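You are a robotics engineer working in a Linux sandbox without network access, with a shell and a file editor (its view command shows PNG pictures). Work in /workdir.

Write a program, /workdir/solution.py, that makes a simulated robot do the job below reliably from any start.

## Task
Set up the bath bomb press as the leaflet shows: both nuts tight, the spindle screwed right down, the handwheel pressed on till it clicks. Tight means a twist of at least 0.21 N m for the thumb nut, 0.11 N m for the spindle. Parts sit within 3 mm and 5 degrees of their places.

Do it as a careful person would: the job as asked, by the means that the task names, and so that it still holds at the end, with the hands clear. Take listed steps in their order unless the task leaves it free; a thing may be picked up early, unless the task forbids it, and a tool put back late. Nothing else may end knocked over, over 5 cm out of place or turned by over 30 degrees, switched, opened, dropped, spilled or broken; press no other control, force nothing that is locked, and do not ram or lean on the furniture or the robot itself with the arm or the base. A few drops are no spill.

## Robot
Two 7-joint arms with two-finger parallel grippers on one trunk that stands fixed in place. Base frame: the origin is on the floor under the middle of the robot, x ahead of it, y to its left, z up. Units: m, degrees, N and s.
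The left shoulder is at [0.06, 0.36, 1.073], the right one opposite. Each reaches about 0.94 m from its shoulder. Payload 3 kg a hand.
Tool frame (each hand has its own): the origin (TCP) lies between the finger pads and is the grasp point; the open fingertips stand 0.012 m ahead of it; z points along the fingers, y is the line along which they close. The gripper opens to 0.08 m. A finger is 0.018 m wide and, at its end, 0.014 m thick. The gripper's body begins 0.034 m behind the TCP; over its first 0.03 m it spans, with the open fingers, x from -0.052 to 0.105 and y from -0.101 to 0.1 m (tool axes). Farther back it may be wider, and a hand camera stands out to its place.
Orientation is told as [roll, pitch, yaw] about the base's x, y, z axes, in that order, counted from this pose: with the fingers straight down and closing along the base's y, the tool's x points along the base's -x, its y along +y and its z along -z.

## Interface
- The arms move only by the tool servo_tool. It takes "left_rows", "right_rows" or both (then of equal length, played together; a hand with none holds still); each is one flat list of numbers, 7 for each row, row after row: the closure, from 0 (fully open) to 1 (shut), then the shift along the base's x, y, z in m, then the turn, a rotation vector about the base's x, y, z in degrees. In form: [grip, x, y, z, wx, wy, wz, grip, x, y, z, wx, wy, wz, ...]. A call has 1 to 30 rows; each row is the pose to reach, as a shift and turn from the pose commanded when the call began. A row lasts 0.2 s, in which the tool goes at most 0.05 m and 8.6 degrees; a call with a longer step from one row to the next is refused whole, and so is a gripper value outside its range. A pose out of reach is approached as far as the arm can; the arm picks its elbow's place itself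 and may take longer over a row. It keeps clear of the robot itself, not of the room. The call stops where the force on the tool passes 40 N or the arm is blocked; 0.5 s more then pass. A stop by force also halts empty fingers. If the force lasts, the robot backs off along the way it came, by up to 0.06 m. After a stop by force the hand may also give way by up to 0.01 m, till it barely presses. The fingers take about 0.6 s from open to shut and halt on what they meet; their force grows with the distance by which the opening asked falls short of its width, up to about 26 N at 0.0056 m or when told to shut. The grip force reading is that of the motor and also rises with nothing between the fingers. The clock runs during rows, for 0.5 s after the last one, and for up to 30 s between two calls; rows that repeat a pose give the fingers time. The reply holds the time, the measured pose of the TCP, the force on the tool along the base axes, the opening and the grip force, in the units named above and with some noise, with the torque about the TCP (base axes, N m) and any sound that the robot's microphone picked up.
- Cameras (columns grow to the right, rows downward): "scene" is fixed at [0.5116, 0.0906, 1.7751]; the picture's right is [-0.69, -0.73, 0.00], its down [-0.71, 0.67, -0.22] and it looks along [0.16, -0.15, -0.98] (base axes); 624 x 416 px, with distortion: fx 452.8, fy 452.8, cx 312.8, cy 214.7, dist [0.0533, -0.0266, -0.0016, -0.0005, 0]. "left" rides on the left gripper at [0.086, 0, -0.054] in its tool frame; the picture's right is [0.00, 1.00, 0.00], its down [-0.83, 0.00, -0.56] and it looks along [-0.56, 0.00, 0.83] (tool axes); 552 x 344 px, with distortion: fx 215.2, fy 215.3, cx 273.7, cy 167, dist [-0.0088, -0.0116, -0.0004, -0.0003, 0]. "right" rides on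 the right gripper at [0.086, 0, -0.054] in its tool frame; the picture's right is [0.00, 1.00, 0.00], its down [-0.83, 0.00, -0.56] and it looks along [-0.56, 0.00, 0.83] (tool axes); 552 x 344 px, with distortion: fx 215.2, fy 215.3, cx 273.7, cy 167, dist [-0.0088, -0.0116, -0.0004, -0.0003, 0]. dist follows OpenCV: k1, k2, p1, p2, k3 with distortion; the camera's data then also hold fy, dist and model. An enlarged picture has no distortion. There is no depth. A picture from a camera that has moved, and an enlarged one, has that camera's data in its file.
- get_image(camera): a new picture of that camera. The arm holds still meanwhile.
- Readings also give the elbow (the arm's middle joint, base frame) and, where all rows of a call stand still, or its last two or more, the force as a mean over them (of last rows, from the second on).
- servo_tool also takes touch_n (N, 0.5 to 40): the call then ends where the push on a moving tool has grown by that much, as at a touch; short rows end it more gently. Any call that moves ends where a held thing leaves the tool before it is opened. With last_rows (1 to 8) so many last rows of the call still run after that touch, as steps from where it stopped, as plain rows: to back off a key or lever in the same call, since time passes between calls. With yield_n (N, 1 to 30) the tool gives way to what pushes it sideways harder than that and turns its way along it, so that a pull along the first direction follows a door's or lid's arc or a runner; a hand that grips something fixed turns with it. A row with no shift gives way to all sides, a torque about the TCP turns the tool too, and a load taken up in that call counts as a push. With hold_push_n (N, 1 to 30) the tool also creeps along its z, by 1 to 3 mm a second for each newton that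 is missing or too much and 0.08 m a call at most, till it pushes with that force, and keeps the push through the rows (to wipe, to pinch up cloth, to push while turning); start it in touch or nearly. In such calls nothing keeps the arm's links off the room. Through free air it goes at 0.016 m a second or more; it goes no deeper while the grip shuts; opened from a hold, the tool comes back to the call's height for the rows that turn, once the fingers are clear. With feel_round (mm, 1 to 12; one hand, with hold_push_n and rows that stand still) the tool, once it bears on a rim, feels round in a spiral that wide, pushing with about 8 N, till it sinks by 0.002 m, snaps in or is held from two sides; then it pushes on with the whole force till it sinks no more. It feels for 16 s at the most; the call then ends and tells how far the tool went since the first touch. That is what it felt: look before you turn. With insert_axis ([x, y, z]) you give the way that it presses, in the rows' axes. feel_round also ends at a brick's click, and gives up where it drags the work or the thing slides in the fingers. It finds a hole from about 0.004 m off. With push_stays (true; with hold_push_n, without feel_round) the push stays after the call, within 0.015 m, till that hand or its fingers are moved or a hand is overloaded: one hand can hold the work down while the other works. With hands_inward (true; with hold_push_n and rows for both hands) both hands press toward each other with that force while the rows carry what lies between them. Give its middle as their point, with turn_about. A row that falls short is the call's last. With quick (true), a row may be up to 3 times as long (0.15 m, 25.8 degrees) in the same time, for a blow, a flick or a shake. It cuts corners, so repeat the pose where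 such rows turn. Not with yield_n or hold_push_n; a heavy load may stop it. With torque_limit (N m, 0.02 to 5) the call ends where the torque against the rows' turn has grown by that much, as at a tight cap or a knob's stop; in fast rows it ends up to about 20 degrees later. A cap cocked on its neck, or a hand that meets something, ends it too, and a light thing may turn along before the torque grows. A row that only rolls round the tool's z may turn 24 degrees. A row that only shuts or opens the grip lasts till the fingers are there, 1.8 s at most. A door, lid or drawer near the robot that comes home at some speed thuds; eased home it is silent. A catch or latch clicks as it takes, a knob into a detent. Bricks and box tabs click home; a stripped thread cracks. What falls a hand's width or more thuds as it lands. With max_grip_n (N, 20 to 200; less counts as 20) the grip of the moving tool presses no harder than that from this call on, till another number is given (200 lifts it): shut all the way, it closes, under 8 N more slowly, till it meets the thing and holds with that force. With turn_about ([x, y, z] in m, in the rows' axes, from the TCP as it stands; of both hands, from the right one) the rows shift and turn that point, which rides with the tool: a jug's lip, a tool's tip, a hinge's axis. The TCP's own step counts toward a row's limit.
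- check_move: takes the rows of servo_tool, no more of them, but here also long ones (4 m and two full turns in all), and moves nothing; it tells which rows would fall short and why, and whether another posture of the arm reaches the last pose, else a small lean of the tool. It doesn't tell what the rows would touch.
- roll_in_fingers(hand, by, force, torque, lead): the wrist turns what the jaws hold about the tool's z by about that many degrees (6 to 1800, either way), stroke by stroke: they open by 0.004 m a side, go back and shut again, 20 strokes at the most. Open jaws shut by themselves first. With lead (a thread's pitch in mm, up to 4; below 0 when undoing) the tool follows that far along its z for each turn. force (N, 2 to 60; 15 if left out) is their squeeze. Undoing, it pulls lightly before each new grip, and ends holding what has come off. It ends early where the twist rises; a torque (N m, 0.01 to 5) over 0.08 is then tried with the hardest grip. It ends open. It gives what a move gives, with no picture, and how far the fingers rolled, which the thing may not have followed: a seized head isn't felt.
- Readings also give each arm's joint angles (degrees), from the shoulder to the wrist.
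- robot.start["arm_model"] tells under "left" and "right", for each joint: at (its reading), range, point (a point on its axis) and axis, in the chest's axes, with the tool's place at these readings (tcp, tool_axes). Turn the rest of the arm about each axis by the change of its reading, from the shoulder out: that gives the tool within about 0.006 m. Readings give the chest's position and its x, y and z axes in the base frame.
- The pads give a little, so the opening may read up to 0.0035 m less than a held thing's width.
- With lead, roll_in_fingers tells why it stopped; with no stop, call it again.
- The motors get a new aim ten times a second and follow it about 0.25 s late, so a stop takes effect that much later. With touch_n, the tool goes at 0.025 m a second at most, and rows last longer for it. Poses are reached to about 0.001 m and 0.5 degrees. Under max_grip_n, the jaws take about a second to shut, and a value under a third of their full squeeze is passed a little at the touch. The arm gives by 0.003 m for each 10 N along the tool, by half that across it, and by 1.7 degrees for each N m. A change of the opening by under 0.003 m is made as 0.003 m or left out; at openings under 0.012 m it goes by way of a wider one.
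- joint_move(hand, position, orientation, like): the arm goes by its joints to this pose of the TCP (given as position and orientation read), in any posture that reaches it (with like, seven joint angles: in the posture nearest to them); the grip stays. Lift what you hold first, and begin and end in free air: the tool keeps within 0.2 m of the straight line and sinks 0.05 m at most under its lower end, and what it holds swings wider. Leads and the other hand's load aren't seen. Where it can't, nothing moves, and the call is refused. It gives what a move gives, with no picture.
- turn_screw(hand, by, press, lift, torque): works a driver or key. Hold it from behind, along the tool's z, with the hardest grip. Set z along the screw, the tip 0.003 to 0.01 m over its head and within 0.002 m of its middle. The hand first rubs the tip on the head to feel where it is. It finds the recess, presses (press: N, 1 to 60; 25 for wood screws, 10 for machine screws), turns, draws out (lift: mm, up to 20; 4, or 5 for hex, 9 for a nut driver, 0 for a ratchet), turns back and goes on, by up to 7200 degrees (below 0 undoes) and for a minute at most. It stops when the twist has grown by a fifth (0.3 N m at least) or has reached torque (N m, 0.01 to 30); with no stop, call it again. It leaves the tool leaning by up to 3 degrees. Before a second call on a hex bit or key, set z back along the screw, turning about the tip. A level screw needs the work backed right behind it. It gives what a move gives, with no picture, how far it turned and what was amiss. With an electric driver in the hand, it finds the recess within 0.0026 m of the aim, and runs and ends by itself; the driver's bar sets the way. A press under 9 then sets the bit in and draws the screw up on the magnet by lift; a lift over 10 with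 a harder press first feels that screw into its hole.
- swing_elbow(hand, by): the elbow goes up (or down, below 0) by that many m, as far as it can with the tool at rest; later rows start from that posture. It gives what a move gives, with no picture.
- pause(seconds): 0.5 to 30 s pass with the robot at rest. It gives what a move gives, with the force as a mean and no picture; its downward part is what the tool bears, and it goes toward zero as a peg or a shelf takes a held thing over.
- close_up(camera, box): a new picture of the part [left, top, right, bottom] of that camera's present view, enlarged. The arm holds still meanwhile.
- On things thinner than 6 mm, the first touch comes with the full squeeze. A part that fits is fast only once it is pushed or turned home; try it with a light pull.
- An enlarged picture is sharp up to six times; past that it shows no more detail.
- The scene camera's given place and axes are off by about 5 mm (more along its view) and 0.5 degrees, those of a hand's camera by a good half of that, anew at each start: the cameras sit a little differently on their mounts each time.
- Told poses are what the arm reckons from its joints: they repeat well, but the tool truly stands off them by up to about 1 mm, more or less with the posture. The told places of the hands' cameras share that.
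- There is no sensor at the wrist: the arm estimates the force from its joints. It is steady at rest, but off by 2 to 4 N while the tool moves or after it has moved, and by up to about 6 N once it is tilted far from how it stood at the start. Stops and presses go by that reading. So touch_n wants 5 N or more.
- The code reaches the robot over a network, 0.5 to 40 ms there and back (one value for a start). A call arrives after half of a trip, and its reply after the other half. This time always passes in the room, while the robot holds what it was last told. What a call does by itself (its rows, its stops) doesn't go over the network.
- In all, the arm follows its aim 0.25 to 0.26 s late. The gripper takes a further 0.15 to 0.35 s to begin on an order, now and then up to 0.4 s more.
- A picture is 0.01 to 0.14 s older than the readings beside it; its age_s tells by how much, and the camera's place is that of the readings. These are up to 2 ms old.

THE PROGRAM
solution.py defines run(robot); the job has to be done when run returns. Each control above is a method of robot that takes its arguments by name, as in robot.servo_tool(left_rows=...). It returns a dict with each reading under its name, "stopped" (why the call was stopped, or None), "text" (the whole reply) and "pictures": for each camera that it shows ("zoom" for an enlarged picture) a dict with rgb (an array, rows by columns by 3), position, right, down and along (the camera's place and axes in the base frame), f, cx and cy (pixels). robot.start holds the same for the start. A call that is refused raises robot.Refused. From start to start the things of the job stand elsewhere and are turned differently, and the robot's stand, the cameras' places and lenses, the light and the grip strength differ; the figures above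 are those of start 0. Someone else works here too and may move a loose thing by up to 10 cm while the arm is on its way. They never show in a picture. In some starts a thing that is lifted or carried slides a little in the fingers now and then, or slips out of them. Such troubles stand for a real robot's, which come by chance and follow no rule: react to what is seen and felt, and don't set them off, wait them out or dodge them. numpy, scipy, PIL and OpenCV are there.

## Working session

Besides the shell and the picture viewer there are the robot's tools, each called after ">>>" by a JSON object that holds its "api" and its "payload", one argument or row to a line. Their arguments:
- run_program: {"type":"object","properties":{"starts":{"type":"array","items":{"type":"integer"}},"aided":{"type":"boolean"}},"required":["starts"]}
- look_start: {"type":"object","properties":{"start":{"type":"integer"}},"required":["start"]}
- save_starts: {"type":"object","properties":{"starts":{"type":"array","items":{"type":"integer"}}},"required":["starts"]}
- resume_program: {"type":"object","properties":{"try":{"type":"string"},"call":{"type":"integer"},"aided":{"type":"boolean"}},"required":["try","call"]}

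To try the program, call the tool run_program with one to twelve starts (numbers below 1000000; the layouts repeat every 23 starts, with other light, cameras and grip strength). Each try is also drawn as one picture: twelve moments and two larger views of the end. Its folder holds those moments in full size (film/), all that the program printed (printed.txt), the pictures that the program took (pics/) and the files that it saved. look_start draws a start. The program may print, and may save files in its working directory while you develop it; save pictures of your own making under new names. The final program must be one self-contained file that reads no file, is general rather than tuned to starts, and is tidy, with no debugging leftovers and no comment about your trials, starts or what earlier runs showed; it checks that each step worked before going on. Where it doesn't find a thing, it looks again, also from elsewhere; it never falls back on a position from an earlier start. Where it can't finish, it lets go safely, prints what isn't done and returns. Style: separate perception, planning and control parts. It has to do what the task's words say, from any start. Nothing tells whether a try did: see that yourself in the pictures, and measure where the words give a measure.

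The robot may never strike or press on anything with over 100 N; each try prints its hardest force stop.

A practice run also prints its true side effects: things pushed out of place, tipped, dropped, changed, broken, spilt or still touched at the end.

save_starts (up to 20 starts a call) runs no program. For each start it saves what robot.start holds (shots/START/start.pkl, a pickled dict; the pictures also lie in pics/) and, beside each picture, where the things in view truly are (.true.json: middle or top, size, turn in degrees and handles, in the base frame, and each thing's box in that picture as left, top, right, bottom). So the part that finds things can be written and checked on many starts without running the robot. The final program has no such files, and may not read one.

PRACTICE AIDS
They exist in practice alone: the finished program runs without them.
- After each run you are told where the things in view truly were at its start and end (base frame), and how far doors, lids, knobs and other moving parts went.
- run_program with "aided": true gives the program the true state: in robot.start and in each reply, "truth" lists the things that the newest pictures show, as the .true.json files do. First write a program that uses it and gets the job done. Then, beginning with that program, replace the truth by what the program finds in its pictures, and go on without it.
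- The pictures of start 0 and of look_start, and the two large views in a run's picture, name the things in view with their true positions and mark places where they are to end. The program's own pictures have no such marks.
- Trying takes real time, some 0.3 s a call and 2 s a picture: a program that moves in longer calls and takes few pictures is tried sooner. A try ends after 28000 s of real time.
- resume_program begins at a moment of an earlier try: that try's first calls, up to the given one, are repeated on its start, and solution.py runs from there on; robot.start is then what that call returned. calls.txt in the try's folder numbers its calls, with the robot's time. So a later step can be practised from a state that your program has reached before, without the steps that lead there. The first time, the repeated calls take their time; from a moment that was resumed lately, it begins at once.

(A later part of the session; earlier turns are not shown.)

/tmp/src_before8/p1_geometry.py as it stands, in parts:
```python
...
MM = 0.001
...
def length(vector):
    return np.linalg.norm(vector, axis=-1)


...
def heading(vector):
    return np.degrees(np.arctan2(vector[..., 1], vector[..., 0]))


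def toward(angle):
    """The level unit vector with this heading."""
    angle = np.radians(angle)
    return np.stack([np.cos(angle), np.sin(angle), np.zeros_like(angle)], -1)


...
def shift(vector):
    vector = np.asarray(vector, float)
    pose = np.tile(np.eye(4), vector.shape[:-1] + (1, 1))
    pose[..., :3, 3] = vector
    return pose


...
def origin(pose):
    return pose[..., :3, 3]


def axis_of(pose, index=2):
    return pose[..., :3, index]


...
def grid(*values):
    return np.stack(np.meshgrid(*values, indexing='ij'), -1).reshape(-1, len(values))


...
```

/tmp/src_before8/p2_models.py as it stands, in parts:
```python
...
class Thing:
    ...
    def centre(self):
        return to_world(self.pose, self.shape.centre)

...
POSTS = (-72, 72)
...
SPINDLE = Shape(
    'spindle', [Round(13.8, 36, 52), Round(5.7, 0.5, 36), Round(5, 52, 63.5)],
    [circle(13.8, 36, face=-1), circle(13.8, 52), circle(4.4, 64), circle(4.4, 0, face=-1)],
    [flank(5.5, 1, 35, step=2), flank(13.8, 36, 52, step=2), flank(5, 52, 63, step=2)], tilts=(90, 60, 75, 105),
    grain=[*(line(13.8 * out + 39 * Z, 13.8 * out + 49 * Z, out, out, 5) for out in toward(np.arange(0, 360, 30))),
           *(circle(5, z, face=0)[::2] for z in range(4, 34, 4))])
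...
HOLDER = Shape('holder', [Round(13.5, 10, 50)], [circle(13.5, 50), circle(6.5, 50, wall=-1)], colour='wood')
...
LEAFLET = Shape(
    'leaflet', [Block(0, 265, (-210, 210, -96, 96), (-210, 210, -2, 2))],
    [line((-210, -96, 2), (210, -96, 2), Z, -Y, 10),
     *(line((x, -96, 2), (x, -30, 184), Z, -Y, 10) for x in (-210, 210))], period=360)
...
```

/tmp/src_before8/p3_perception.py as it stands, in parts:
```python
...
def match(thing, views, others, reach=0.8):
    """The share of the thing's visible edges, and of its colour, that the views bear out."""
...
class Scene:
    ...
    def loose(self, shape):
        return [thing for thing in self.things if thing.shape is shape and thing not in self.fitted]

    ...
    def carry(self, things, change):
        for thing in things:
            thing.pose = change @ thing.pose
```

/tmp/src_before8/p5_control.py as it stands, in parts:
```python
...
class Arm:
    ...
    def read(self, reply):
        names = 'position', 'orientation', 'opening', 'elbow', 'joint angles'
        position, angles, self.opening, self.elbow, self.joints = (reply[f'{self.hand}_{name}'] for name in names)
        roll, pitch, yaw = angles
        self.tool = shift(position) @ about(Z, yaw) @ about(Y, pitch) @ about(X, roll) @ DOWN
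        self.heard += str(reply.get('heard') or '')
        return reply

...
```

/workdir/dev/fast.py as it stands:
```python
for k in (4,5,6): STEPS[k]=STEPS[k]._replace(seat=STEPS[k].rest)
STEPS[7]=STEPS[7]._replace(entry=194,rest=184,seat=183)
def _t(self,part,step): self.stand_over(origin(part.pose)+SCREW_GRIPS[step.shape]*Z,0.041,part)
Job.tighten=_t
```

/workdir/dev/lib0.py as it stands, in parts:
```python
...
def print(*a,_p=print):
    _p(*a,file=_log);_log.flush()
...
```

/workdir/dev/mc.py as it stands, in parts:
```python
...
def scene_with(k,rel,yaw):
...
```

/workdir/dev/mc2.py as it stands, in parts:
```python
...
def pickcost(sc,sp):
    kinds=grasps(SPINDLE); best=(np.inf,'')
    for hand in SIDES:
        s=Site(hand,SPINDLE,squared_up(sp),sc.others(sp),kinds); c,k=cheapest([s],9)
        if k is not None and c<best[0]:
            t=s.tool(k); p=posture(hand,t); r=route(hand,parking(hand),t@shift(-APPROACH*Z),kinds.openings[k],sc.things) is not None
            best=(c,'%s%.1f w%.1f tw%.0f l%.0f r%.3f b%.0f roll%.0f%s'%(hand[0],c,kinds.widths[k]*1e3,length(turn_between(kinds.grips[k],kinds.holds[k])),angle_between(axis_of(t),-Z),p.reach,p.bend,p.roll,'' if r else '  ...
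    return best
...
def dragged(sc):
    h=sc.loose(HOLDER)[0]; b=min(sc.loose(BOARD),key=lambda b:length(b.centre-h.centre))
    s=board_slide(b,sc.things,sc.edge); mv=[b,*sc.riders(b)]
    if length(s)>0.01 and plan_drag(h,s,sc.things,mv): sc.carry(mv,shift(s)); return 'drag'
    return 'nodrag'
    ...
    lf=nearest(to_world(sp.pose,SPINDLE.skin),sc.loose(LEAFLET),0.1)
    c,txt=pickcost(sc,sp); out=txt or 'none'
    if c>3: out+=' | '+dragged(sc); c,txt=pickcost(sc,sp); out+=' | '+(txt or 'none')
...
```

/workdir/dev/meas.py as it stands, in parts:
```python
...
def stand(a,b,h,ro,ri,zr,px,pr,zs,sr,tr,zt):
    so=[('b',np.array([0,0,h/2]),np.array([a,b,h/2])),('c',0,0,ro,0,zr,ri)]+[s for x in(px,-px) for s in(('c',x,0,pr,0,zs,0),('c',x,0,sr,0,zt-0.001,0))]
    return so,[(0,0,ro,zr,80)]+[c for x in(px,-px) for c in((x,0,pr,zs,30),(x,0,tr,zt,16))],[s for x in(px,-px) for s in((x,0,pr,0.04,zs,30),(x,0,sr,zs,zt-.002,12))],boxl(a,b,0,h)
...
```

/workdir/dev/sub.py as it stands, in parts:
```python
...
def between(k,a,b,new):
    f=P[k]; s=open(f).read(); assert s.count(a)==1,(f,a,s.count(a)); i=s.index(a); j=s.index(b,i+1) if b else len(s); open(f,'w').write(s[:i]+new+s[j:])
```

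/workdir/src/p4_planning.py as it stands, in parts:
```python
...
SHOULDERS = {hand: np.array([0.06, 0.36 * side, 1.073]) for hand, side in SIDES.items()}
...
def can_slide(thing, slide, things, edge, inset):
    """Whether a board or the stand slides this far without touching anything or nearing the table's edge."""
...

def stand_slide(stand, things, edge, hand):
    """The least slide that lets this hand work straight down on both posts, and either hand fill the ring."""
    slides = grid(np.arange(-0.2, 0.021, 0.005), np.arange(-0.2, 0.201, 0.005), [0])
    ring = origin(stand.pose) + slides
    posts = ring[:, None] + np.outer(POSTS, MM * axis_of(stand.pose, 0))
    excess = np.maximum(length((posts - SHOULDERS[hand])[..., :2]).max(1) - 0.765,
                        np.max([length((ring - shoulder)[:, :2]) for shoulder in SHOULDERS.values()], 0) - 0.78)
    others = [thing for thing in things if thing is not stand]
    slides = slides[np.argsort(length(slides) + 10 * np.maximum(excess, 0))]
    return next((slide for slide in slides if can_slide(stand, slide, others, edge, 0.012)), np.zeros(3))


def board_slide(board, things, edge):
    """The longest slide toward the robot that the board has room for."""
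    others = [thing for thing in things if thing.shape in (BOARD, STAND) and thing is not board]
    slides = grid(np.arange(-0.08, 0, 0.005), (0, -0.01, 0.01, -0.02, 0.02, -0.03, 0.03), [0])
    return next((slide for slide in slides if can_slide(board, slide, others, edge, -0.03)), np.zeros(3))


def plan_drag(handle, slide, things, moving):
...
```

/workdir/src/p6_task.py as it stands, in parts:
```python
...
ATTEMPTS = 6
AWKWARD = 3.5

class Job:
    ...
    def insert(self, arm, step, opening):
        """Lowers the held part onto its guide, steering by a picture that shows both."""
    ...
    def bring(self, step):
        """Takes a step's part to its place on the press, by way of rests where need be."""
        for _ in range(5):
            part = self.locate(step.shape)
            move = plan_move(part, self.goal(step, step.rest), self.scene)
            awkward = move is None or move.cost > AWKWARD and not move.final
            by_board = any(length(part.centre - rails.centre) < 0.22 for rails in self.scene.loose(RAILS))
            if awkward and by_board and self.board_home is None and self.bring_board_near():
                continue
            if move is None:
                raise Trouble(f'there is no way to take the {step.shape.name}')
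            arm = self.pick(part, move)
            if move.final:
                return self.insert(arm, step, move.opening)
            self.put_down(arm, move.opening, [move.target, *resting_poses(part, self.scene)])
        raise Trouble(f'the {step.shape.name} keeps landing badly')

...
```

```bash
cd /workdir && cat > /tmp/why.py <<'E'
import sys; sys.argv=sys.argv[:1]
exec(open('/workdir/dev/mc2.py').read())
for l in open('/tmp/fails.txt'):
    k,rel,yaw=re.match(r'FAIL (\d+) \[(.*?)\] (-?\d+)',l).groups(); sc,sp=scene_with(int(k),np.array(rel.split(),float),int(yaw)); dragged(sc)
    print(l.strip(),sp.centre,'stand',sc.stand.centre[:2],'%.0f'%heading(axis_of(sc.stand.pose,0))); full=sc.things
    for name,drop in (('press',sc.press),('leaflet',sc.loose(LEAFLET)),('holder',sc.loose(HOLDER)),('all',[t for t in full if t is not sp])):
        sc.things=[t for t in full if t not in drop]; print('    without',name,pickcost(sc,sp)[1])
E
cat /tmp/mc[12].txt | grep -v ^ok | sort -t d -k2 > /tmp/fails.txt; python3 /tmp/why.py
```

```text
FAIL 10 [0.01  0.098] -165 d 0.848 rad -174 leaf 0.041 none | drag | none [ 0.8972 -0.2219  0.7535] stand [ 0.7178 -0.0656] -84
    without press r0.8 w27.6 tw0 l22 r0.692 b28 roll-190
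    without leaflet 
    without holder 
    without all r0.5 w27.6 tw0 l22 r0.692 b28 roll-10
FAIL 4 [0.066 0.033] 122 d 0.862 rad 110 leaf 0.014 none | drag | none [ 0.9047 -0.1868  0.7535] stand [ 0.6875 -0.035 ] -123
    without press r4.3 w64.5 tw0 l40 r0.689 b6 roll-190
    without leaflet r4.1 w64.5 tw0 l27 r0.706 b27 roll-193
    without holder 
    without all r3.9 w64.5 tw0 l25 r0.710 b31 roll-9
FAIL 6 [0.064 0.051] -121 d 0.865 rad -133 leaf 0.000 none | drag | none [ 0.907  -0.1837  0.7535] stand [ 0.6895 -0.0271] -114
    without press 
    without leaflet r3.3 w27.6 tw0 l38 r0.709 b36 roll94
    without holder 
    without all r3.1 w31.5 tw0 l25 r0.708 b32 roll-37
FAIL 4 [0.066 0.073] -58 d 0.871 rad -72 leaf 0.018 none | drag | none [ 0.9047 -0.1468  0.7535] stand [ 0.6875 -0.035 ] -123
    without press r4.3 w64.5 tw0 l38 r0.700 b12 roll-188
    without leaflet r4.8 w64.5 tw0 l45 r0.710 b27 roll98
    without holder 
    without all r4.2 w64.5 tw0 l33 r0.705 b20 roll-187
FAIL 4 [0.082 0.024] -80 d 0.876 rad -91 leaf 0.003 none | drag | none [ 0.9207 -0.1958  0.7535] stand [ 0.6875 -0.035 ] -123
    without press r5.1 w64.0 tw0 l42 r0.701 b5 roll-179
    without leaflet 
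    without holder 
    without all r3.6 w64.0 tw0 l35 r0.707 b17 roll-178
FAIL 14 [ 0.094 -0.003] -85 d 0.882 rad -94 leaf 0.002 none | drag | none [ 0.9316 -0.2229  0.7535] stand [ 0.6682 -0.0062] -122
    without press 
    without leaflet r3.9 w64.0 tw0 l40 r0.708 b12 roll-172
    without holder r4.6 w64.0 tw0 l45 r0.706 b5 roll-173
    without all r3.7 w64.0 tw0 l40 r0.708 b12 roll-172
FAIL 5 [0.07 0.07] 119 d 0.883 rad 101 leaf 0.030 none | drag | none [ 0.9    -0.0863  0.7535] stand [0.6543 0.0248] -114
    without press r4.6 w64.5 tw0 l40 r0.709 b12 roll-173
    without leaflet 
    without holder 
    without all r4.6 w64.5 tw0 l40 r0.709 b12 roll-173
FAIL 5 [0.079 0.041] -78 d 0.884 rad -94 leaf 0.026 none | drag | none [ 0.909  -0.1153  0.7535] stand [0.6543 0.0248] -114
    without press r4.0 w64.0 tw0 l40 r0.709 b12 roll-172
    without leaflet 
    without holder 
    without all r3.8 w64.0 tw0 l40 r0.709 b12 roll-172
FAIL 5 [0.08  0.046] 112 d 0.886 rad 96 leaf 0.026 none | drag | none [ 0.91   -0.1103  0.7535] stand [0.6543 0.0248] -114
    without press r5.1 w64.5 tw0 l40 r0.712 b15 roll-159
    without leaflet 
    without holder 
    without all r4.7 w64.5 tw0 l45 r0.709 b9 roll-164
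FAIL 8 [0.059 0.073] -65 d 0.887 rad -86 leaf 0.064 none | drag | none [ 0.8868 -0.0399  0.7535] stand [0.6856 0.0235] -4
    without press r4.4 w64.0 tw0 l40 r0.712 b14 roll-188
    without leaflet 
    without holder 
    without all r4.1 w64.0 tw0 l45 r0.710 b6 roll-187
```

```bash
cd /workdir && python3 - <<'E'
import sys; sys.path.insert(0,'dev'); from sub import *
between(4,"def stand_slide(","def board_slide",'''def stand_slide(stand, things, edge, hand):
    """The least slide that lets this hand work straight down on both posts, and either hand fill the ring.

    As far as may be, it also keeps the posts out of the arm's way to a spindle that lies far off.
    """
    slides = grid(np.arange(-0.2, 0.021, 0.005), np.arange(-0.2, 0.201, 0.005), [0])
    ring = origin(stand.pose) + slides
    posts = ring[:, None] + np.outer(POSTS, MM * axis_of(stand.pose, 0)) - SHOULDERS[hand]
    excess = np.maximum(length(posts[..., :2]).max(1) - 0.765,
                        np.max([length((ring - shoulder)[:, :2]) for shoulder in SHOULDERS.values()], 0) - 0.78)
    costs = length(slides) + 10 * np.maximum(excess, 0)
    for lane in (thing.centre - SHOULDERS[hand] for thing in things if thing.shape is SPINDLE):
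        if length(lane[:2]) > 0.83:
            costs += 3 * np.maximum(0, 0.18 - np.abs(posts @ toward(heading(lane) + 90)).min(1))
    others = [thing for thing in things if thing is not stand]
    return next((slide for slide in slides[costs.argsort()] if can_slide(stand, slide, others, edge, 0.012)), 0 * X)


''')
s=open('dev/mc2.py').read()
s=s.replace("    c,txt=pickcost(sc,sp); out=txt or 'none'","    sl=stand_slide(sc.stand,[t for t in sc.things if t not in sc.fitted],sc.edge,'right'); sc.carry(sc.press,shift(sl))\n    c,txt=pickcost(sc,sp); out='%s '%(sl[:2]*1e3).round()+(txt or 'none')")
open('dev/mc2.py','w').write(s)
E
(timeout 570 python3 dev/mc2.py 90 1 > /tmp/mc1.txt 2>&1 &) ; timeout 570 python3 dev/mc2.py 90 2 > /tmp/mc2.txt 2>&1; sleep 5; cat /tmp/mc[12].txt | grep -c ^ok; cat /tmp/mc[12].txt | grep -v ^ok | sort -t d -k2; cat /tmp/mc[12].txt | sed -E 's/^.... ([0-9]+) .*leaf [-0-9.]+ (\[[^]]*\]).*/\1 \2/' | sort -n | uniq -c
```

```text
169
FAIL 6 [0.064 0.051] -121 d 0.865 rad -133 leaf 0.000 [-30.  35.] none | drag | none
FAIL 1 [0.027 0.077] 132 d 0.865 rad 110 leaf 0.036 [ 0. -5.] none | drag | none
FAIL 8 [0.065 0.038] -5 d 0.880 rad -24 leaf 0.051 [-15. -20.] none | drag | none
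FAIL 1 [0.056 0.045] -58 d 0.881 rad -77 leaf 0.010 [ 0. -5.] none | drag | none
FAIL 14 [ 0.094 -0.003] -85 d 0.882 rad -94 leaf 0.002 [-5.  0.] none | drag | none
FAIL 5 [0.07 0.07] 119 d 0.883 rad 101 leaf 0.030 [ 0. -5.] none | drag | none
FAIL 5 [0.079 0.041] -78 d 0.884 rad -94 leaf 0.026 [ 0. -5.] none | drag | none
FAIL 5 [0.08  0.046] 112 d 0.886 rad 96 leaf 0.026 [ 0. -5.] none | drag | none
FAIL 8 [0.059 0.073] -65 d 0.887 rad -86 leaf 0.064 [-15. -20.] none | drag | none
      1 0 [-15.  20.]
      1 0 [-20.  35.]
      8 0 [-5.  0.]
      5 1 [ 0. -5.]
      9 2 [ -5. -10.]
      1 2 [-5. -5.]
      1 3 [ 0. 10.]
      1 3 [-35.  20.]
      4 3 [-5.  5.]
      1 3 [-5. 15.]
      8 4 [-10.   0.]
      2 4 [-25.  25.]
      4 4 [-25.  30.]
      6 5 [  0. -10.]
     16 5 [ 0. -5.]
      1 6 [-30.  35.]
      6 6 [-5. -5.]
     10 7 [ -5. -10.]
     13 8 [-15. -20.]
      1 9 [ 0. 10.]
      1 9 [-10.  25.]
      1 9 [-25.  35.]
      1 9 [-5. 20.]
     13 9 [0. 0.]
      1 9 [0. 5.]
      3 10 [-20.  30.]
      9 10 [-5.  0.]
      1 10 [-5. 20.]
      3 11 [ 0. -5.]
      1 11 [-25.  45.]
      1 11 [-30.  55.]
      1 11 [-30.  60.]
      1 11 [-40.  60.]
      4 11 [-5.  0.]
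      1 11 [-5. 10.]
      1 11 [-50.  70.]
     15 12 [ 0. -5.]
     13 14 [-5.  0.]
      7 15 [-10.   0.]
      1 15 [-10.   5.]
```

```bash
cd /workdir && ls runs/039_start13/*.pkl; grep -v "in grown" runs/039_start13/log.txt | grep -E "DONE|PRINT" ; ./build RESUME=/workdir/runs/039_start12/state_6.pkl EXTRA=dev/fast.py; (timeout 570 python3 dev/mc.py 25 1 > /tmp/mc1.txt 2>&1 &)
```

```text
runs/039_start13/cases.pkl
runs/039_start13/state_0.pkl
runs/039_start13/state_1.pkl
runs/039_start13/state_2.pkl
runs/039_start13/state_s.pkl
   92/  85 #65 DONE s
   92/  85 #65 DONE 0
  127/ 103 #77 PRINT Trouble: the cup slipped out of the fingers.
  197/ 148 #120 DONE 1
  248/ 183 #152 DONE 2
  274/ 200 #167 PRINT Trouble: the plunger slipped out of the fingers.
  326/ 233 #199 PRINT Trouble: the plunger slipped out of the fingers.
  330/ 235 #200 PRINT Not done: plunger in the sleeve, crossbar on the posts, first thumb nut tight, second thumb nut tight, spindle screwed down, handwheel pressed on.
```

>>> {"api": "resume_program", "payload": {
  "try": "039_start12",
  "call": 292,
  "aided": true
}}

```text
start 12: the program ran to its end; ended at 843 s after 179 calls; force stops 0; side effects: none; picture: runs/043_start12/film.png
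truly, at the start (base frame, m): press stand middle [0.745, 0.036, 0.822], turned -151.0 degrees; pink mold cup middle [0.666, 0.246, 0.766], turned -156.0 degrees; mold sleeve middle [0.786, 0.344, 0.779], turned -2.0 degrees; purple plunger middle [0.818, 0.242, 0.787], turned -78.0 degrees; crossbar middle [0.761, -0.229, 0.768], turned -89.0 degrees; thumb nut middle [0.697, -0.153, 0.757], turned -29.0 degrees; thumb nut middle [0.612, -0.257, 0.747], turned -113.0 degrees; spindle middle [0.9, -0.141, 0.754], turned 36.0 degrees; black handwheel middle [0.839, -0.341, 0.763], turned 79.0 degrees; parts board middle [0.761, -0.229, 0.765], turned -89.0 degrees; parts board middle [0.763, 0.318, 0.745], turned -100.0 degrees
truly, at the end (base frame, m): press stand middle [0.679, -0.015, 0.822], turned -151.0 degrees; mold sleeve middle [0.677, -0.016, 0.789], turned 11.0 degrees; purple plunger middle [0.678, -0.016, 0.823], turned -64.0 degrees; crossbar middle [0.679, -0.016, 0.883], turned -151.0 degrees; thumb nut middle [0.616, -0.05, 0.902], turned -60.0 degrees; thumb nut middle [0.742, 0.02, 0.902], turned -71.0 degrees; spindle middle [0.679, -0.016, 0.902], turned -172.0 degrees; black handwheel middle [0.679, -0.016, 0.936], turned 104.0 degrees
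The press is set up.
```

```bash
cd /workdir && grep -v "in grown" runs/043_start12/log.txt | cut -c1-190 | head -70; cat /tmp/mc1.txt
```

```text
  510/  10 #300    find  spindle [ 0.9001 -0.1409  0.7542] t90 ERR [0.1 0.1 0.2] t90 e0.70 c1.00 n244 o12
  510/  16 #300   plan spindle None
  529/  28 #308    refit True board [ 0.7609 -0.2287  0.7451] t0 ERR [ -0.1   0.3 -19.9] t0 e0.82 c0.77 n327 o18
  536/  33 #313    refit True holder [ 0.84   -0.172   0.7702] t0 e0.73 c0.86 n51 o24
  561/  53 #327    refit True board [ 0.6802 -0.2597  0.7452] t0 ERR [ -0.8  -0.7 -19.8] t0 e0.82 c0.77 n323 o30
  572/  59 #331   JM [9.700000000000003, 48.38896067655256, 0, 76.5, 27.3, 36.8, 23.3] [32.0, 53.5, -17.3, 77.7, 3.1, 33.8, 35.8]
  572/  61 #332    find  spindle [ 0.9002 -0.1409  0.7543] t90 ERR [0.2 0.1 0.3] t90 e0.72 c1.00 n236 o41
  572/  86 #332   plan spindle right cost 6.9 lean 42 w64/74 final False
  607/ 105 #337    refine in pick spindle [ 0.9001 -0.1413  0.7544] t90 ERR [ 0.1 -0.3  0.4] t90 by [-0.1 -0.4  0.1] e0.68 c1.00 n120 o42 
  612/ 108 #339     take p [ 0.8961 -0.1454  0.7614] lean 42.4 open 0.0629 bottom 14.3
  620/ 116 #343      . servo_tool {'touch_n': 7} stopped in row 10 (right hand): force changed by as much as was asked; cp now lies on the row's line, as far along as the tool got
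  620/ 116 #343     creep touched True p [ 0.7502 -0.2611  0.7726] lean 22.4 open 0.0629 bottom 23.9 short [-0.5  0.2 -4.4]
  631/ 124 #350    find  spindle [ 0.7514 -0.2578  0.7641] t90 ERR [0.4 0.2 0.1] t90 e0.67 c1.00 n245 o54
  631/ 124 #350   plan spindle right cost 2.8 lean 30 w28/38 final True
  639/ 129 #354    refine in pick spindle [ 0.7515 -0.2578  0.764 ] t90 ERR [0.5 0.2 0. ] t90 by [ 0.1 -0.  -0. ] e0.59 c1.00 n118 o55 
  644/ 132 #356     take p [ 0.7624 -0.2679  0.7685] lean 30.0 open 0.0271 bottom 23.9
  656/ 145 #363    refine in measure_grip crossbar [ 0.6786 -0.0158  0.8837] t1 ERR [-0.4  0.2  0.7] t0 by [-0.2 -0.1  0.1] e0.81 c0.73 n134 o56 
  663/ 152 #366    refine in steadied stand [ 0.6788 -0.0156  0.8226] t0 ERR [-0.2 -0.6  0.6] t0 by [-0.  0.  0.] e0.31 c1.00 n149 o57 [array([ 0.1 , -0.65,  0.01, -0.06,  0.  ,  0.04])]
  663/ 152 #366    gauge spindle [ 0.6776 -0.0152  0.9385] t1 ERR [-0.4 -0.2  0.5] t0 e0.76 c1.00 n230 slid [-0.3  0.8  0.5] [-0.1 -0.7  0.1] o62
  669/ 159 #370      . servo_tool {'touch_n': 8} stopped in row 10 (right hand): force changed by as much as was asked; cp now lies on the row's line, as far along as the tool got
  669/ 159 #370     creep touched True p [ 0.6806 -0.0198  0.9175] lean 59.3 open 0.0271 bottom 130.6 short [-0.1 -0.6 -3.6]
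  682/ 167 #378    refit True spindle [ 0.6787 -0.0161  0.9031] t1 ERR [-0.3 -0.1  1.1] t0 e0.82 c1.00 n182 o68
  682/ 167 #378   sits True [1.0105 1.0865 0.5468]
  688/ 170 #382 DONE 7
  700/ 177 #388   ELBOW [0.334, -0.401, 1.246] [0.7799, -0.4039, 0.8778] [-11.6, 43.5, 10.5, 83.5, -9.3, 53.8, -84.3]
  702/ 178 #389   ELBOW [0.3331, -0.419, 1.243] [0.7831, -0.4156, 0.8841] [-17.2, 44.6, 16.7, 82.0, -14.0, 55.3, -116.9]
  703/ 180 #391    find  handwheel [ 0.759  -0.372   0.7635] t2 ERR [0.  0.  0.5] t0 e0.77 c1.00 n130 o76
  703/ 181 #391   plan handwheel right cost 0.0 lean 2 w54/64 final True
  711/ 185 #396    refine in pick handwheel [ 0.7588 -0.3719  0.7635] t1 ERR [-0.2  0.1  0.5] t0 by [-0.3  0.   0. ] e0.81 c1.00 n65 o77 
  715/ 188 #398     take p [ 0.758  -0.3723  0.7718] lean 1.3 open 0.0528 bottom 10.9
  726/ 199 #403     creep touched False p [ 0.6779 -0.0166  0.9695] lean 0.2 open 0.0528 bottom 208.6 short [ 0.2 -0.2  0.4]
  726/ 200 #404    refine in measure_grip spindle [ 0.6787 -0.0157  0.9031] t1 ERR [-0.3  0.3  1.1] t0 by [ 0.   0.4 -0. ] e0.74 c1.00 n87 o78 
  733/ 207 #407    refine in steadied stand [ 0.679  -0.0151  0.8226] t0 ERR [ 0.  -0.1  0.6] t0 by [0. 0. 0.] e0.24 c1.00 n126 o79 [array([-0.09, -0.38, -1.5 ,  0.04,  0.02,  0.11])]
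  733/ 207 #407    gauge handwheel [ 0.6786 -0.0154  0.9611] t1 ERR [-0.4  0.6 -0.9] t2 e0.73 c0.97 n129 slid [-0.7  0.3  0.1] [ 0.3 -0.4  0. ] o84
  737/ 213 #411     creep touched False p [ 0.6781 -0.0165  0.9451] lean 0.4 open 0.0528 bottom 184.1 short [-0.1 -0.6 -3.1]
  748/ 221 #418    refit True handwheel [ 0.6784 -0.0163  0.9364] t3 ERR [-0.6 -0.3 -0.6] t0 e0.82 c0.77 n126 o90
  748/ 221 #418   sits True [0.9631 0.7702 2.8972]
  759/ 228 #422      . servo_tool {'touch_n': 9} stopped in row 11 (right hand): force changed by as much as was asked; cp now lies on the row's line, as far along as the tool got
  759/ 228 #422     creep touched True p [ 0.678  -0.0154  0.9626] lean 0.1 open 0.0000 short [ 0.1 -0.4 -7. ]
  763/ 235 #423     push p [ 0.6784 -0.0151  0.9623] lean 0.2 open 0.0000
  766/ 241 #424      . servo_tool {'hold_push_n': 26, 'insert_axis': [0, 0, -1]} heard: snap
  766/ 241 #424     push p [ 0.6781 -0.0156  0.9612] lean 0.3 open 0.0000
  776/ 248 #431    refit True handwheel [ 0.6787 -0.016   0.9351] t2 ERR [-0.3 -0.  -0.9] t0 e0.80 c0.90 n127 o96
  776/ 248 #431   sits True [ 0.3923 -0.5215  2.3406]
  776/ 248 #431 DONE 8
  788/ 258 #439    refit True stand [ 0.6783 -0.0147  0.8226] t0 ERR [-0.7  0.3  0.6] t0 e0.74 c0.86 n451 o112
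  788/ 258 #439   find_stand fitted 8
  793/ 260 #440   ELBOW [-0.0541, -0.436, 1.369] [0.4203, -0.3596, 1.1293] [22.6, -38.3, -18.8, 143.9, -11.8, 73.0, 10.6]
  806/ 269 #449    refit True board [ 0.6801 -0.2588  0.7451] t0 ERR [ -0.9   0.2 -19.9] t0 e0.79 c0.73 n349 o118
  815/ 274 #454    refit True holder [ 0.76   -0.2032  0.7702] t0 e0.76 c0.84 n51 o124
  839/ 293 #468    refit True board [ 0.7698 -0.2403  0.7451] t0 ERR [ -0.2  -0.3 -19.9] t0 e0.84 c0.73 n351 o130
  843/ 295 #470 PRINT The press is set up.
ok   1 [ 0.069 -0.019] 104 d 0.875 z 0.753 none | drag[-80.   0.] | r7.5 w64 l42 | r2.5 w28 l37F 24s
ok   14 [0.038 0.007] -138 d 0.829 z 0.763 r2.8 w32 l15 | r2.5 w28 l45F 19s
ok   0 [ 0.07  -0.032] 122 d 0.850 z 0.753 r6.5 w64 l20 | drag[-80.   0.] | r6.4 w28 l38F 34s
ok   8 [ 0.044 -0.037] 115 d 0.839 z 0.763 r3.1 w11 l20 | r2.4 w28 l45F 19s
ok   5 [0.019 0.029] 136 d 0.823 z 0.763 r2.3 w64 l15 | r2.4 w28 l45F 18s
ok   3 [-0.016 -0.074] 50 d 0.818 z 0.763 r1.4 w11 l9 | r3.0 w28 l30F 16s
ok   5 [ 0.029 -0.045] 62 d 0.815 z 0.763 r1.2 w11 l9 | r2.6 w28 l37F 13s
ok   4 [-0.035  0.063] -157 d 0.771 z 0.763 r0.2 w28 l0 | r2.5 w28 l45F 17s
ok   3 [ 0.053 -0.053] -66 d 0.885 z 0.753 none | drag[-80.   0.] | r8.9 w11 l34 | r0.5 w28 l5 | r4.2 w28 l37F 41s
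ok   11 [-0.039 -0.019] -87 d 0.749 z 0.763 r3.2 w28 l30F 1s
ok   1 [0.063 0.022] 122 d 0.881 z 0.753 none | drag[-80.   0.] | r8.0 w64 l42 | l2.5 w28 l45F 20s
ok   11 [ 0.029 -0.018] -132 d 0.816 z 0.763 r3.2 w64 l20 | r2.5 w28 l45F 20s
ok   14 [-0.009  0.073] 9 d 0.798 z 0.753 r4.8 w11 l10 | drag[-80.   0.] | r1.7 w11 l10 | r2.9 w28 l45F 58s
ok   7 [-0.045  0.031] -174 d 0.760 z 0.763 r0.7 w11 l0 | l2.5 w28 l52F 14s
```

```bash
cd /workdir && pkill -f dev/mc.py; cat build; ./build ATTEMPTS=6 EXTRA=dev/fast.py
```

```text
#!/usr/bin/env python
"""build [final | RESUME=path STOP=n EXTRA=file]"""
import sys,glob
src='\n\n'.join(open(f).read().rstrip('\n')+'\n' for f in sorted(glob.glob('/workdir/src/p*.py')))
if 'final' not in sys.argv:
    o=dict(a.split('=',1) for a in sys.argv[1:])
    extra=open(o['EXTRA']).read() if 'EXTRA' in o else ''
    extra=extra.replace("exec(open('/workdir/dev/fast.py').read(), globals())",open('/workdir/dev/fast.py').read()).replace('SEED',o.get('SEED','0')).replace('PROB',o.get('PROB','0.45'))
    if 'STOP' in o: extra+='\ndel STEPS[%s:]'%o['STOP']
    src+='\nRESUME=%r\nVERBOSE=%s\nEXTRA=%r\nATTEMPTS=%s\n'%(o.get('RESUME'),o.get('V',1),extra,o.get('ATTEMPTS','ATTEMPTS'))+open('/workdir/dev/harness.py').read()
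compile(src,'solution.py','exec');open('/workdir/solution.py','w').write(src)
```

>>> {"api": "run_program", "payload": {
  "starts": [13,3,11,1],
  "aided": true
}}

```text
start 13: the program ran to its end; ended at 851 s after 461 calls; force stops 0; side effects: none; picture: runs/044_start13/film.png
truly, at the start (base frame, m): press stand middle [0.709, -0.013, 0.822], turned 140.0 degrees; pink mold cup middle [0.643, 0.194, 0.766], turned 127.0 degrees; mold sleeve middle [0.707, 0.317, 0.779], turned -91.0 degrees; purple plunger middle [0.809, 0.234, 0.787], turned -90.0 degrees; crossbar middle [0.758, -0.275, 0.768], turned -90.0 degrees; thumb nut middle [0.67, -0.197, 0.757], turned 64.0 degrees; thumb nut middle [0.616, -0.281, 0.747], turned -4.0 degrees; spindle middle [0.91, -0.252, 0.753], turned -94.0 degrees; black handwheel middle [0.835, -0.347, 0.763], turned -110.0 degrees; parts board middle [0.744, 0.284, 0.745], turned -90.0 degrees; parts board middle [0.758, -0.275, 0.765], turned -90.0 degrees
truly, at the end (base frame, m): press stand middle [0.709, -0.013, 0.822], turned 140.0 degrees; pink mold cup middle [0.709, -0.013, 0.77], turned 100.0 degrees; mold sleeve middle [0.71, -0.013, 0.789], turned -145.0 degrees; purple plunger middle [0.709, -0.014, 0.823], turned -136.0 degrees; crossbar middle [0.709, -0.012, 0.883], turned 140.0 degrees; thumb nut middle [0.765, -0.059, 0.902], turned 23.0 degrees; thumb nut middle [0.654, 0.033, 0.902], turned 31.0 degrees; spindle middle [0.709, -0.012, 0.902], turned 4.0 degrees; black handwheel middle [0.709, -0.012, 0.936], turned -82.0 degrees
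Trouble: the crossbar slipped out of the fingers.
The press is set up.

start 3: the program ran to its end; ended at 865 s after 468 calls; force stops 0; side effects: none; picture: runs/044_start3/film.png
truly, at the start (base frame, m): press stand middle [0.794, -0.083, 0.822], turned -97.0 degrees; pink mold cup middle [0.668, 0.08, 0.756], turned -132.0 degrees; mold sleeve middle [0.76, 0.216, 0.779], turned 150.0 degrees; purple plunger middle [0.881, 0.125, 0.787], turned -90.0 degrees; crossbar middle [0.802, -0.394, 0.768], turned -100.0 degrees; thumb nut middle [0.712, -0.308, 0.757], turned -120.0 degrees; thumb nut middle [0.688, -0.393, 0.757], turned -33.0 degrees; spindle middle [0.942, -0.38, 0.755], turned 39.0 degrees; black handwheel middle [0.852, -0.492, 0.763], turned -57.0 degrees
truly, at the end (base frame, m): press stand middle [0.717, -0.067, 0.822], turned -96.0 degrees; pink mold cup middle [0.717, -0.067, 0.77], turned -161.0 degrees; mold sleeve middle [0.717, -0.067, 0.789], turned -146.0 degrees; purple plunger middle [0.718, -0.067, 0.823], turned -136.0 degrees; crossbar middle [0.718, -0.066, 0.883], turned -96.0 degrees; thumb nut middle [0.724, 0.005, 0.902], turned -118.0 degrees; thumb nut middle [0.711, -0.139, 0.902], turned -38.0 degrees; spindle middle [0.718, -0.066, 0.902], turned 27.0 degrees; black handwheel middle [0.718, -0.066, 0.936], turned -29.0 degrees
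The press is set up.

start 11: the program ran to its end; ended at 855 s after 457 calls; force stops 0; side effects: none; picture: runs/044_start11/film.png
truly, at the start (base frame, m): press stand middle [0.746, -0.008, 0.822], turned -52.0 degrees; pink mold cup middle [0.741, 0.219, 0.766], turned -40.0 degrees; mold sleeve middle [0.852, 0.393, 0.779], turned 79.0 degrees; purple plunger middle [0.896, 0.167, 0.782], turned -59.0 degrees; crossbar middle [0.758, -0.275, 0.768], turned -90.0 degrees; thumb nut middle [0.625, -0.199, 0.749], turned -28.0 degrees; thumb nut middle [0.608, -0.308, 0.747], turned 91.0 degrees; spindle middle [0.885, -0.245, 0.755], turned -50.0 degrees; black handwheel middle [0.827, -0.367, 0.763], turned 145.0 degrees; parts board middle [0.783, 0.283, 0.745], turned -93.0 degrees; parts board middle [0.758, -0.275, 0.765], turned -90.0 degrees
truly, at the end (base frame, m): press stand middle [0.725, -0.015, 0.822], turned -52.0 degrees; pink mold cup middle [0.725, -0.015, 0.77], turned -22.0 degrees; mold sleeve middle [0.725, -0.015, 0.789], turned -4.0 degrees; purple plunger middle [0.725, -0.015, 0.823], turned -12.0 degrees; crossbar middle [0.726, -0.015, 0.883], turned -52.0 degrees; thumb nut middle [0.77, -0.071, 0.902], turned 112.0 degrees; thumb nut middle [0.68, 0.042, 0.902], turned 167.0 degrees; spindle middle [0.726, -0.015, 0.902], turned -74.0 degrees; black handwheel middle [0.726, -0.015, 0.936], turned 173.0 degrees
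The press is set up.

start 1: the program ran to its end; ended at 950 s after 527 calls; force stops 0; side effects: none; picture: runs/044_start1/film.png
truly, at the start (base frame, m): press stand middle [0.74, 0.152, 0.822], turned -2.0 degrees; pink mold cup middle [0.596, 0.292, 0.756], turned 67.0 degrees; mold sleeve middle [0.699, 0.504, 0.776], turned 82.0 degrees; purple plunger middle [0.854, 0.264, 0.787], turned -35.0 degrees; crossbar middle [0.758, -0.175, 0.768], turned -90.0 degrees; thumb nut middle [0.606, -0.154, 0.747], turned 4.0 degrees; thumb nut middle [0.611, -0.201, 0.747], turned 168.0 degrees; spindle middle [0.87, -0.092, 0.764], turned 14.0 degrees; black handwheel middle [0.838, -0.23, 0.763], turned -90.0 degrees; parts board middle [0.758, 0.375, 0.745], turned -90.0 degrees; parts board middle [0.758, -0.175, 0.765], turned -90.0 degrees
truly, at the end (base frame, m): press stand middle [0.659, 0.005, 0.822], turned -6.0 degrees; pink mold cup middle [0.659, 0.004, 0.77], turned 123.0 degrees; mold sleeve middle [0.66, 0.004, 0.789], turned -49.0 degrees; purple plunger middle [0.66, 0.005, 0.823], turned -71.0 degrees; crossbar middle [0.659, 0.005, 0.883], turned 174.0 degrees; thumb nut middle [0.587, 0.012, 0.902], turned -12.0 degrees; thumb nut middle [0.73, -0.003, 0.902], turned -101.0 degrees; spindle middle [0.659, 0.005, 0.902], turned -30.0 degrees; black handwheel middle [0.659, 0.005, 0.936], turned -66.0 degrees; door middle [0.05, -0.572, 0.999], turned to 0.0 degrees (shut 0.0, open 100.0)
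truly, parts that move: door turns from 0 (shut) to 100 (open) degrees: 0 at the start, 0 to 0 on the way, 0 at the end
Trouble: the thumb nut has been moved.
The press is set up.
```

```bash
cd /workdir && for k in 13 3 11 1; do echo == $k; grep -v "in grown" runs/044_start$k/log.txt | sed -n '/DONE 6/,/DONE 7/p' | grep -E "plan|find|take|PRINT|REFUSED|gauge" | cut -c1-170; done; grep -v "in grown" runs/044_start1/log.txt | grep -B6 -A8 "has been moved" | cut -c1-170; grep -h "plan " runs/044*/log.txt | grep -v spindle | cut -c17-100
```

```text
== 13
  481/ 425 #291    find  spindle [ 0.9096 -0.2517  0.7525] t76 ERR [-0.4  0.3 -0.5] t76 e0.69 c1.00 n241 o264
  481/ 451 #291   plan spindle right cost 6.2 lean 24 w64/74 final False
  576/ 520 #327    find  spindle [ 0.9278 -0.256   0.7523] t77 ERR [-0.2  0.  -0.7] t76 e0.67 c1.00 n241 o293
  576/ 543 #327   plan spindle right cost 7.0 lean 36 w64/74 final False
  610/ 565 #335     take p [ 0.9222 -0.2557  0.76  ] lean 36.1 open 0.0626 bottom 5.0
  636/ 589 #348    find  spindle [ 0.7475 -0.273   0.7639] t90 ERR [-0.5 -0.  -0.1] t90 e0.72 c1.00 n247 o306
  636/ 592 #348   plan spindle right cost 4.2 lean 30 w28/38 final True
  655/ 603 #356     take p [ 0.7326 -0.2732  0.7681] lean 29.6 open 0.0270 bottom 23.6
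  676/ 630 #366    gauge spindle [ 0.7111 -0.011   0.9388] t0 ERR [1.1 2.  0.8] t0 e0.81 c1.00 n208 slid [-0.5 -0.1  1.4] [ 0.1  0.8 -0.2] o314
== 3
  518/ 457 #297    find  spindle [ 0.9414 -0.3799  0.7548] t92 ERR [ 0.4  0.1 -0.2] t92 e0.76 c1.00 n208 o271
  518/ 461 #297   plan spindle None
  579/ 509 #328    find  spindle [ 0.9406 -0.379   0.7544] t91 ERR [-0.4  1.   0.4] t90 e0.71 c1.00 n234 o301
  579/ 539 #328   plan spindle right cost 7.8 lean 24 w11/16 final False
  617/ 562 #336     take p [ 0.9205 -0.3612  0.764 ] lean 23.3 open 0.0104 bottom 16.0
  645/ 589 #351    find  spindle [ 0.7855 -0.4177  0.7625] t76 ERR [-0.5  0.3  0.5] t77 e0.73 c1.00 n238 o314
  645/ 590 #351   plan spindle right cost 3.0 lean 17 w28/38 final True
  660/ 600 #358     take p [ 0.7748 -0.4086  0.7733] lean 17.5 open 0.0272 bottom 15.1
  682/ 626 #367    gauge spindle [ 0.7182 -0.0664  0.9387] t1 ERR [ 0.2  0.6 -0.3] t0 e0.70 c1.00 n95 slid [-0.1 -0.   0.4] [-0.   0.5 -0.1] o322
== 11
  508/ 433 #291    find  spindle [ 0.8848 -0.2448  0.755 ] t93 ERR [-0.2  0.2  0. ] t94 e0.77 c1.00 n226 o262
  508/ 443 #291   plan spindle None
  586/ 500 #326    find  spindle [ 0.8827 -0.2446  0.7538] t90 ERR [-0.3 -0.6 -0.2] t90 e0.70 c1.00 n235 o291
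  586/ 523 #326   plan spindle right cost 1.8 lean 13 w11/21 final False
  612/ 540 #331     take p [ 0.8679 -0.2535  0.7628] lean 12.3 open 0.0104 bottom 13.7
  635/ 562 #344    find  spindle [ 0.752  -0.2838  0.7636] t90 ERR [-0.  -0.8 -0.4] t90 e0.75 c1.00 n245 o304
  635/ 567 #344   plan spindle right cost 4.0 lean 31 w28/38 final True
  656/ 580 #352     take p [ 0.7635 -0.2951  0.7709] lean 30.9 open 0.0270 bottom 23.7
  675/ 602 #362    gauge spindle [ 0.7259 -0.0145  0.9391] t0 ERR [0.9 0.5 0.1] t0 e0.74 c1.00 n210 slid [ 0.1 -0.1  0.4] [ 0.2  0.1 -0.4] o312
== 1
  575/ 498 #346    find  spindle [ 0.8646 -0.0747  0.7647] t89 ERR [-0.4 -0.7  0.7] t90 e0.74 c1.00 n183 o290
  575/ 531 #346   plan spindle right cost 5.7 lean 17 w32/42 final False
  653/ 595 #381    find  spindle [ 0.7863 -0.0753  0.7644] t90 ERR [-0.7  0.7  0.4] t90 e0.68 c1.00 n242 o320
  653/ 625 #381   plan spindle right cost 1.5 lean 0 w64/74 final False
  693/ 649 #387     take p [ 0.7867 -0.076   0.7675] lean 0.4 open 0.0637 bottom 24.3
  715/ 673 #399    find  spindle [ 0.6078 -0.1003  0.7651] t90 ERR [-0.2 -0.3  1.1] t90 e0.67 c1.00 n242 o333
  715/ 674 #399   plan spindle right cost 2.5 lean 52 w28/38 final True
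  733/ 687 #405     take p [ 0.5908 -0.1004  0.7679] lean 52.6 open 0.0272 bottom 24.4
  763/ 725 #418    gauge spindle [0.6569 0.0074 0.9394] t0 ERR [-0.1  1.4  0.4] t0 e0.76 c1.00 n210 slid [-1.1 -0.1  0.8] [-0.  -0.3  0. ] o341
  421/ 377 #249    refit True thumb nut [0.5876 0.0126 0.9019] t2 ERR [ 0.6  0.6 -0.1] t0 e0.87 c0.96 n161 o226
  421/ 377 #249   sits True [ 0.3835 -0.0797  1.912 ]
  430/ 382 #253 DONE 5
  447/ 395 #264    find  thumb nut [ 0.6103 -0.201   0.7478] t4 ERR [-0.7 -0.   0.8] t0 e0.80 c0.78 n162 o233
  447/ 396 #264   plan thumb nut right cost 0.2 lean 4 w29/39 final True
  457/ 403 #270    refine in pick thumb nut [ 0.6104 -0.201   0.7478] t3 ERR [27.4 76.   0.8] t0 by [ 0. -0.  0.] e0.08 c0.00 n80 o234 
  457/ 403 #270 PRINT Trouble: the thumb nut has been moved.
  470/ 413 #279    refit True stand [0.6584 0.0059 0.8226] t0 ERR [-0.6  0.9  0.6] t0 e0.75 c0.78 n493 o250
  470/ 413 #279   find_stand fitted 5
  481/ 420 #286    find thumb nut None e0.07 c0.00 n167 o253
  496/ 430 #296    find  thumb nut [ 0.5795 -0.2862  0.7472] t2 ERR [-0.5 -0.2  0.2] t0 e0.73 c0.83 n244 o257
  507/ 437 #303    find  thumb nut [ 0.5792 -0.2861  0.7479] t1 ERR [-0.8 -0.1  0.9] t0 e0.83 c0.68 n162 o264
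  507/ 438 #303   plan thumb nut right cost 0.3 lean 9 w29/39 final True
  512/ 441 #307    refine in pick thumb nut [ 0.5791 -0.286   0.7479] t2 ERR [-0.9  0.   0.9] t0 by [-0.   0.1 -0. ] e0.83 c0.58 n79 o265 
  516/ 445 #309     take p [ 0.5803 -0.2852  0.7594] lean 8.8 open 0.0291 bottom 0.4
 plan cup left cost 0.8 lean 7 w51/61 final True
  plan sleeve left cost 0.2 lean 17 w59/69 final True
  plan plunger left cost 0.2 lean 7 w22/32 final True
  plan crossbar right cost 0.1 lean 1 w30/40 final True
  plan thumb nut left cost 0.3 lean 1 w29/39 final True
  plan thumb nut right cost 0.2 lean 4 w29/39 final True
  plan thumb nut right cost 0.3 lean 9 w29/39 final True
  plan handwheel right cost 0.0 lean 3 w54/64 final True
 plan cup left cost 0.3 lean 0 w51/61 final True
  plan sleeve left cost 0.4 lean 8 w59/69 final True
  plan plunger left cost 2.5 lean 28 w22/32 final True
  plan crossbar right cost 0.1 lean 1 w30/40 final True
  plan thumb nut right cost 0.2 lean 8 w29/39 final True
  plan thumb nut right cost 0.3 lean 3 w29/39 final True
  plan handwheel right cost 0.0 lean 2 w54/64 final True
 plan cup left cost 0.2 lean 1 w51/61 final True
 plan sleeve left cost 0.0 lean 0 w59/69 final True
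  plan plunger left cost 0.0 lean 0 w22/32 final True
  plan crossbar right cost 0.1 lean 0 w30/40 final True
  plan crossbar right cost 0.1 lean 0 w30/40 final True
  plan thumb nut right cost 0.2 lean 1 w29/39 final True
  plan thumb nut right cost 0.1 lean 2 w29/39 final True
  plan handwheel right cost 0.0 lean 2 w54/64 final True
 plan cup right cost 0.2 lean 0 w51/61 final True
  plan sleeve left cost 0.5 lean 8 w59/69 final True
  plan plunger left cost 2.0 lean 23 w22/32 final True
  plan crossbar right cost 0.1 lean 0 w30/40 final True
  plan thumb nut right cost 0.1 lean 1 w29/39 final True
  plan thumb nut right cost 0.1 lean 1 w29/39 final True
  plan handwheel right cost 0.0 lean 3 w54/64 final True
```

```bash
cd /workdir && python3 - <<'E'
import sys; sys.path.insert(0,'dev'); from sub import *
sub(6,"AWKWARD = 3.5","AWKWARD = 7")
sub(6,"move.cost > AWKWARD and not move.final","move.cost > AWKWARD")
E
cat runs/038_start14/printed.txt; grep -v "in grown" runs/039_start14/log.txt | grep -E "40 N|passed|PRINT|DONE" | cut -c1-220; grep -h -E "\. servo|\. roll|\. joint" runs/0[34]*/log.txt | grep -v "touch_n': [789]}" | sed -E 's/^.*\. (servo|roll|joint)/\1/; s/[-0-9.]+/N/g' | cut -c1-170 | sort | uniq -c | sort -rn | head -30; ./build ATTEMPTS=6
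```

```text
Trouble: the plunger has been moved.
The press is set up.
   95/  89 #64 DONE s
  186/ 135 #103 DONE 0
  219/ 153 #115 PRINT Trouble: the cup has been moved.
  286/ 198 #151 DONE 1
  335/ 234 #180 DONE 2
  386/ 269 #210 DONE 3
  435/ 310 #238 DONE 4
  495/ 359 #273 DONE 5
  558/ 403 #310 DONE 6
  681/ 499 #373 DONE 7
  763/ 564 #421 DONE 8
  778/ 574 #430 PRINT The press is set up.
     54 roll_in_fingers {'hand': 'right', 'by': N, 'force': N, 'torque': N, 'lead': N} fingers rolled: N | strokes: N
     32 roll_in_fingers {'hand': 'right', 'by': N, 'force': N, 'torque': N, 'lead': N} fingers rolled: N | strokes: N | stopped: the twist at the wrist rose to the torque asked f
     17 servo_tool {'hold_push_n': N, 'insert_axis': [N, N, N]} heard: snap
     16 servo_tool {'touch_n': N} stopped in row N (left hand): force changed by as much as was asked; cp now lies on the row's line, as far along as the tool got
     14 servo_tool {} the right forearm leant on something, up to N N | hardest press of base, trunk or arm so far: N N | stopped in row N (right hand): the arm was blocked (fore
      8 servo_tool {} stopped in row N (right hand): the held thing left the tool; cp is now the measured one
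      8 servo_tool {} heard: thud
      8 roll_in_fingers {'hand': 'left', 'by': N, 'force': N, 'torque': N, 'lead': N} fingers rolled: N | strokes: N
      6 servo_tool {'hold_push_n': N, 'insert_axis': [N, N, N], 'feel_round': N} the right tool went since the first touch: [N, N, N] | stopped in row N (right hand): it sank and
      5 servo_tool {} the right forearm leant on something, up to N N | hardest press of base, trunk or arm so far: N N | stopped in row N (right hand): the arm was blocked; cp i
      5 servo_tool {} stopped in row N (left hand): the held thing left the tool; cp is now the measured one
      4 roll_in_fingers {'hand': 'left', 'by': N, 'force': N, 'torque': N, 'lead': N} fingers rolled: N | strokes: N | stopped: the twist at the wrist rose to the torque asked fo
      3 servo_tool {'touch_n': N} stopped in row N (right hand): force changed by as much as was asked; cp now lies on the row's line, as far along as the tool got
      3 servo_tool {'hold_push_n': N, 'insert_axis': [N, N, N], 'feel_round': N} the right tool went since the first touch: [N, N, N]
      2 servo_tool {'hold_push_n': N, 'insert_axis': [N, N, N], 'feel_round': N} the left tool went since the first touch: [N, N, N] | stopped in row N (left hand): it sank and b
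      1 servo_tool {} the right forearm leant on something, up to N N | hardest press of base, trunk or arm so far: N N
      1 servo_tool {} heard: thud | stopped in row N (right hand): the held thing left the tool; cp is now the measured one
```

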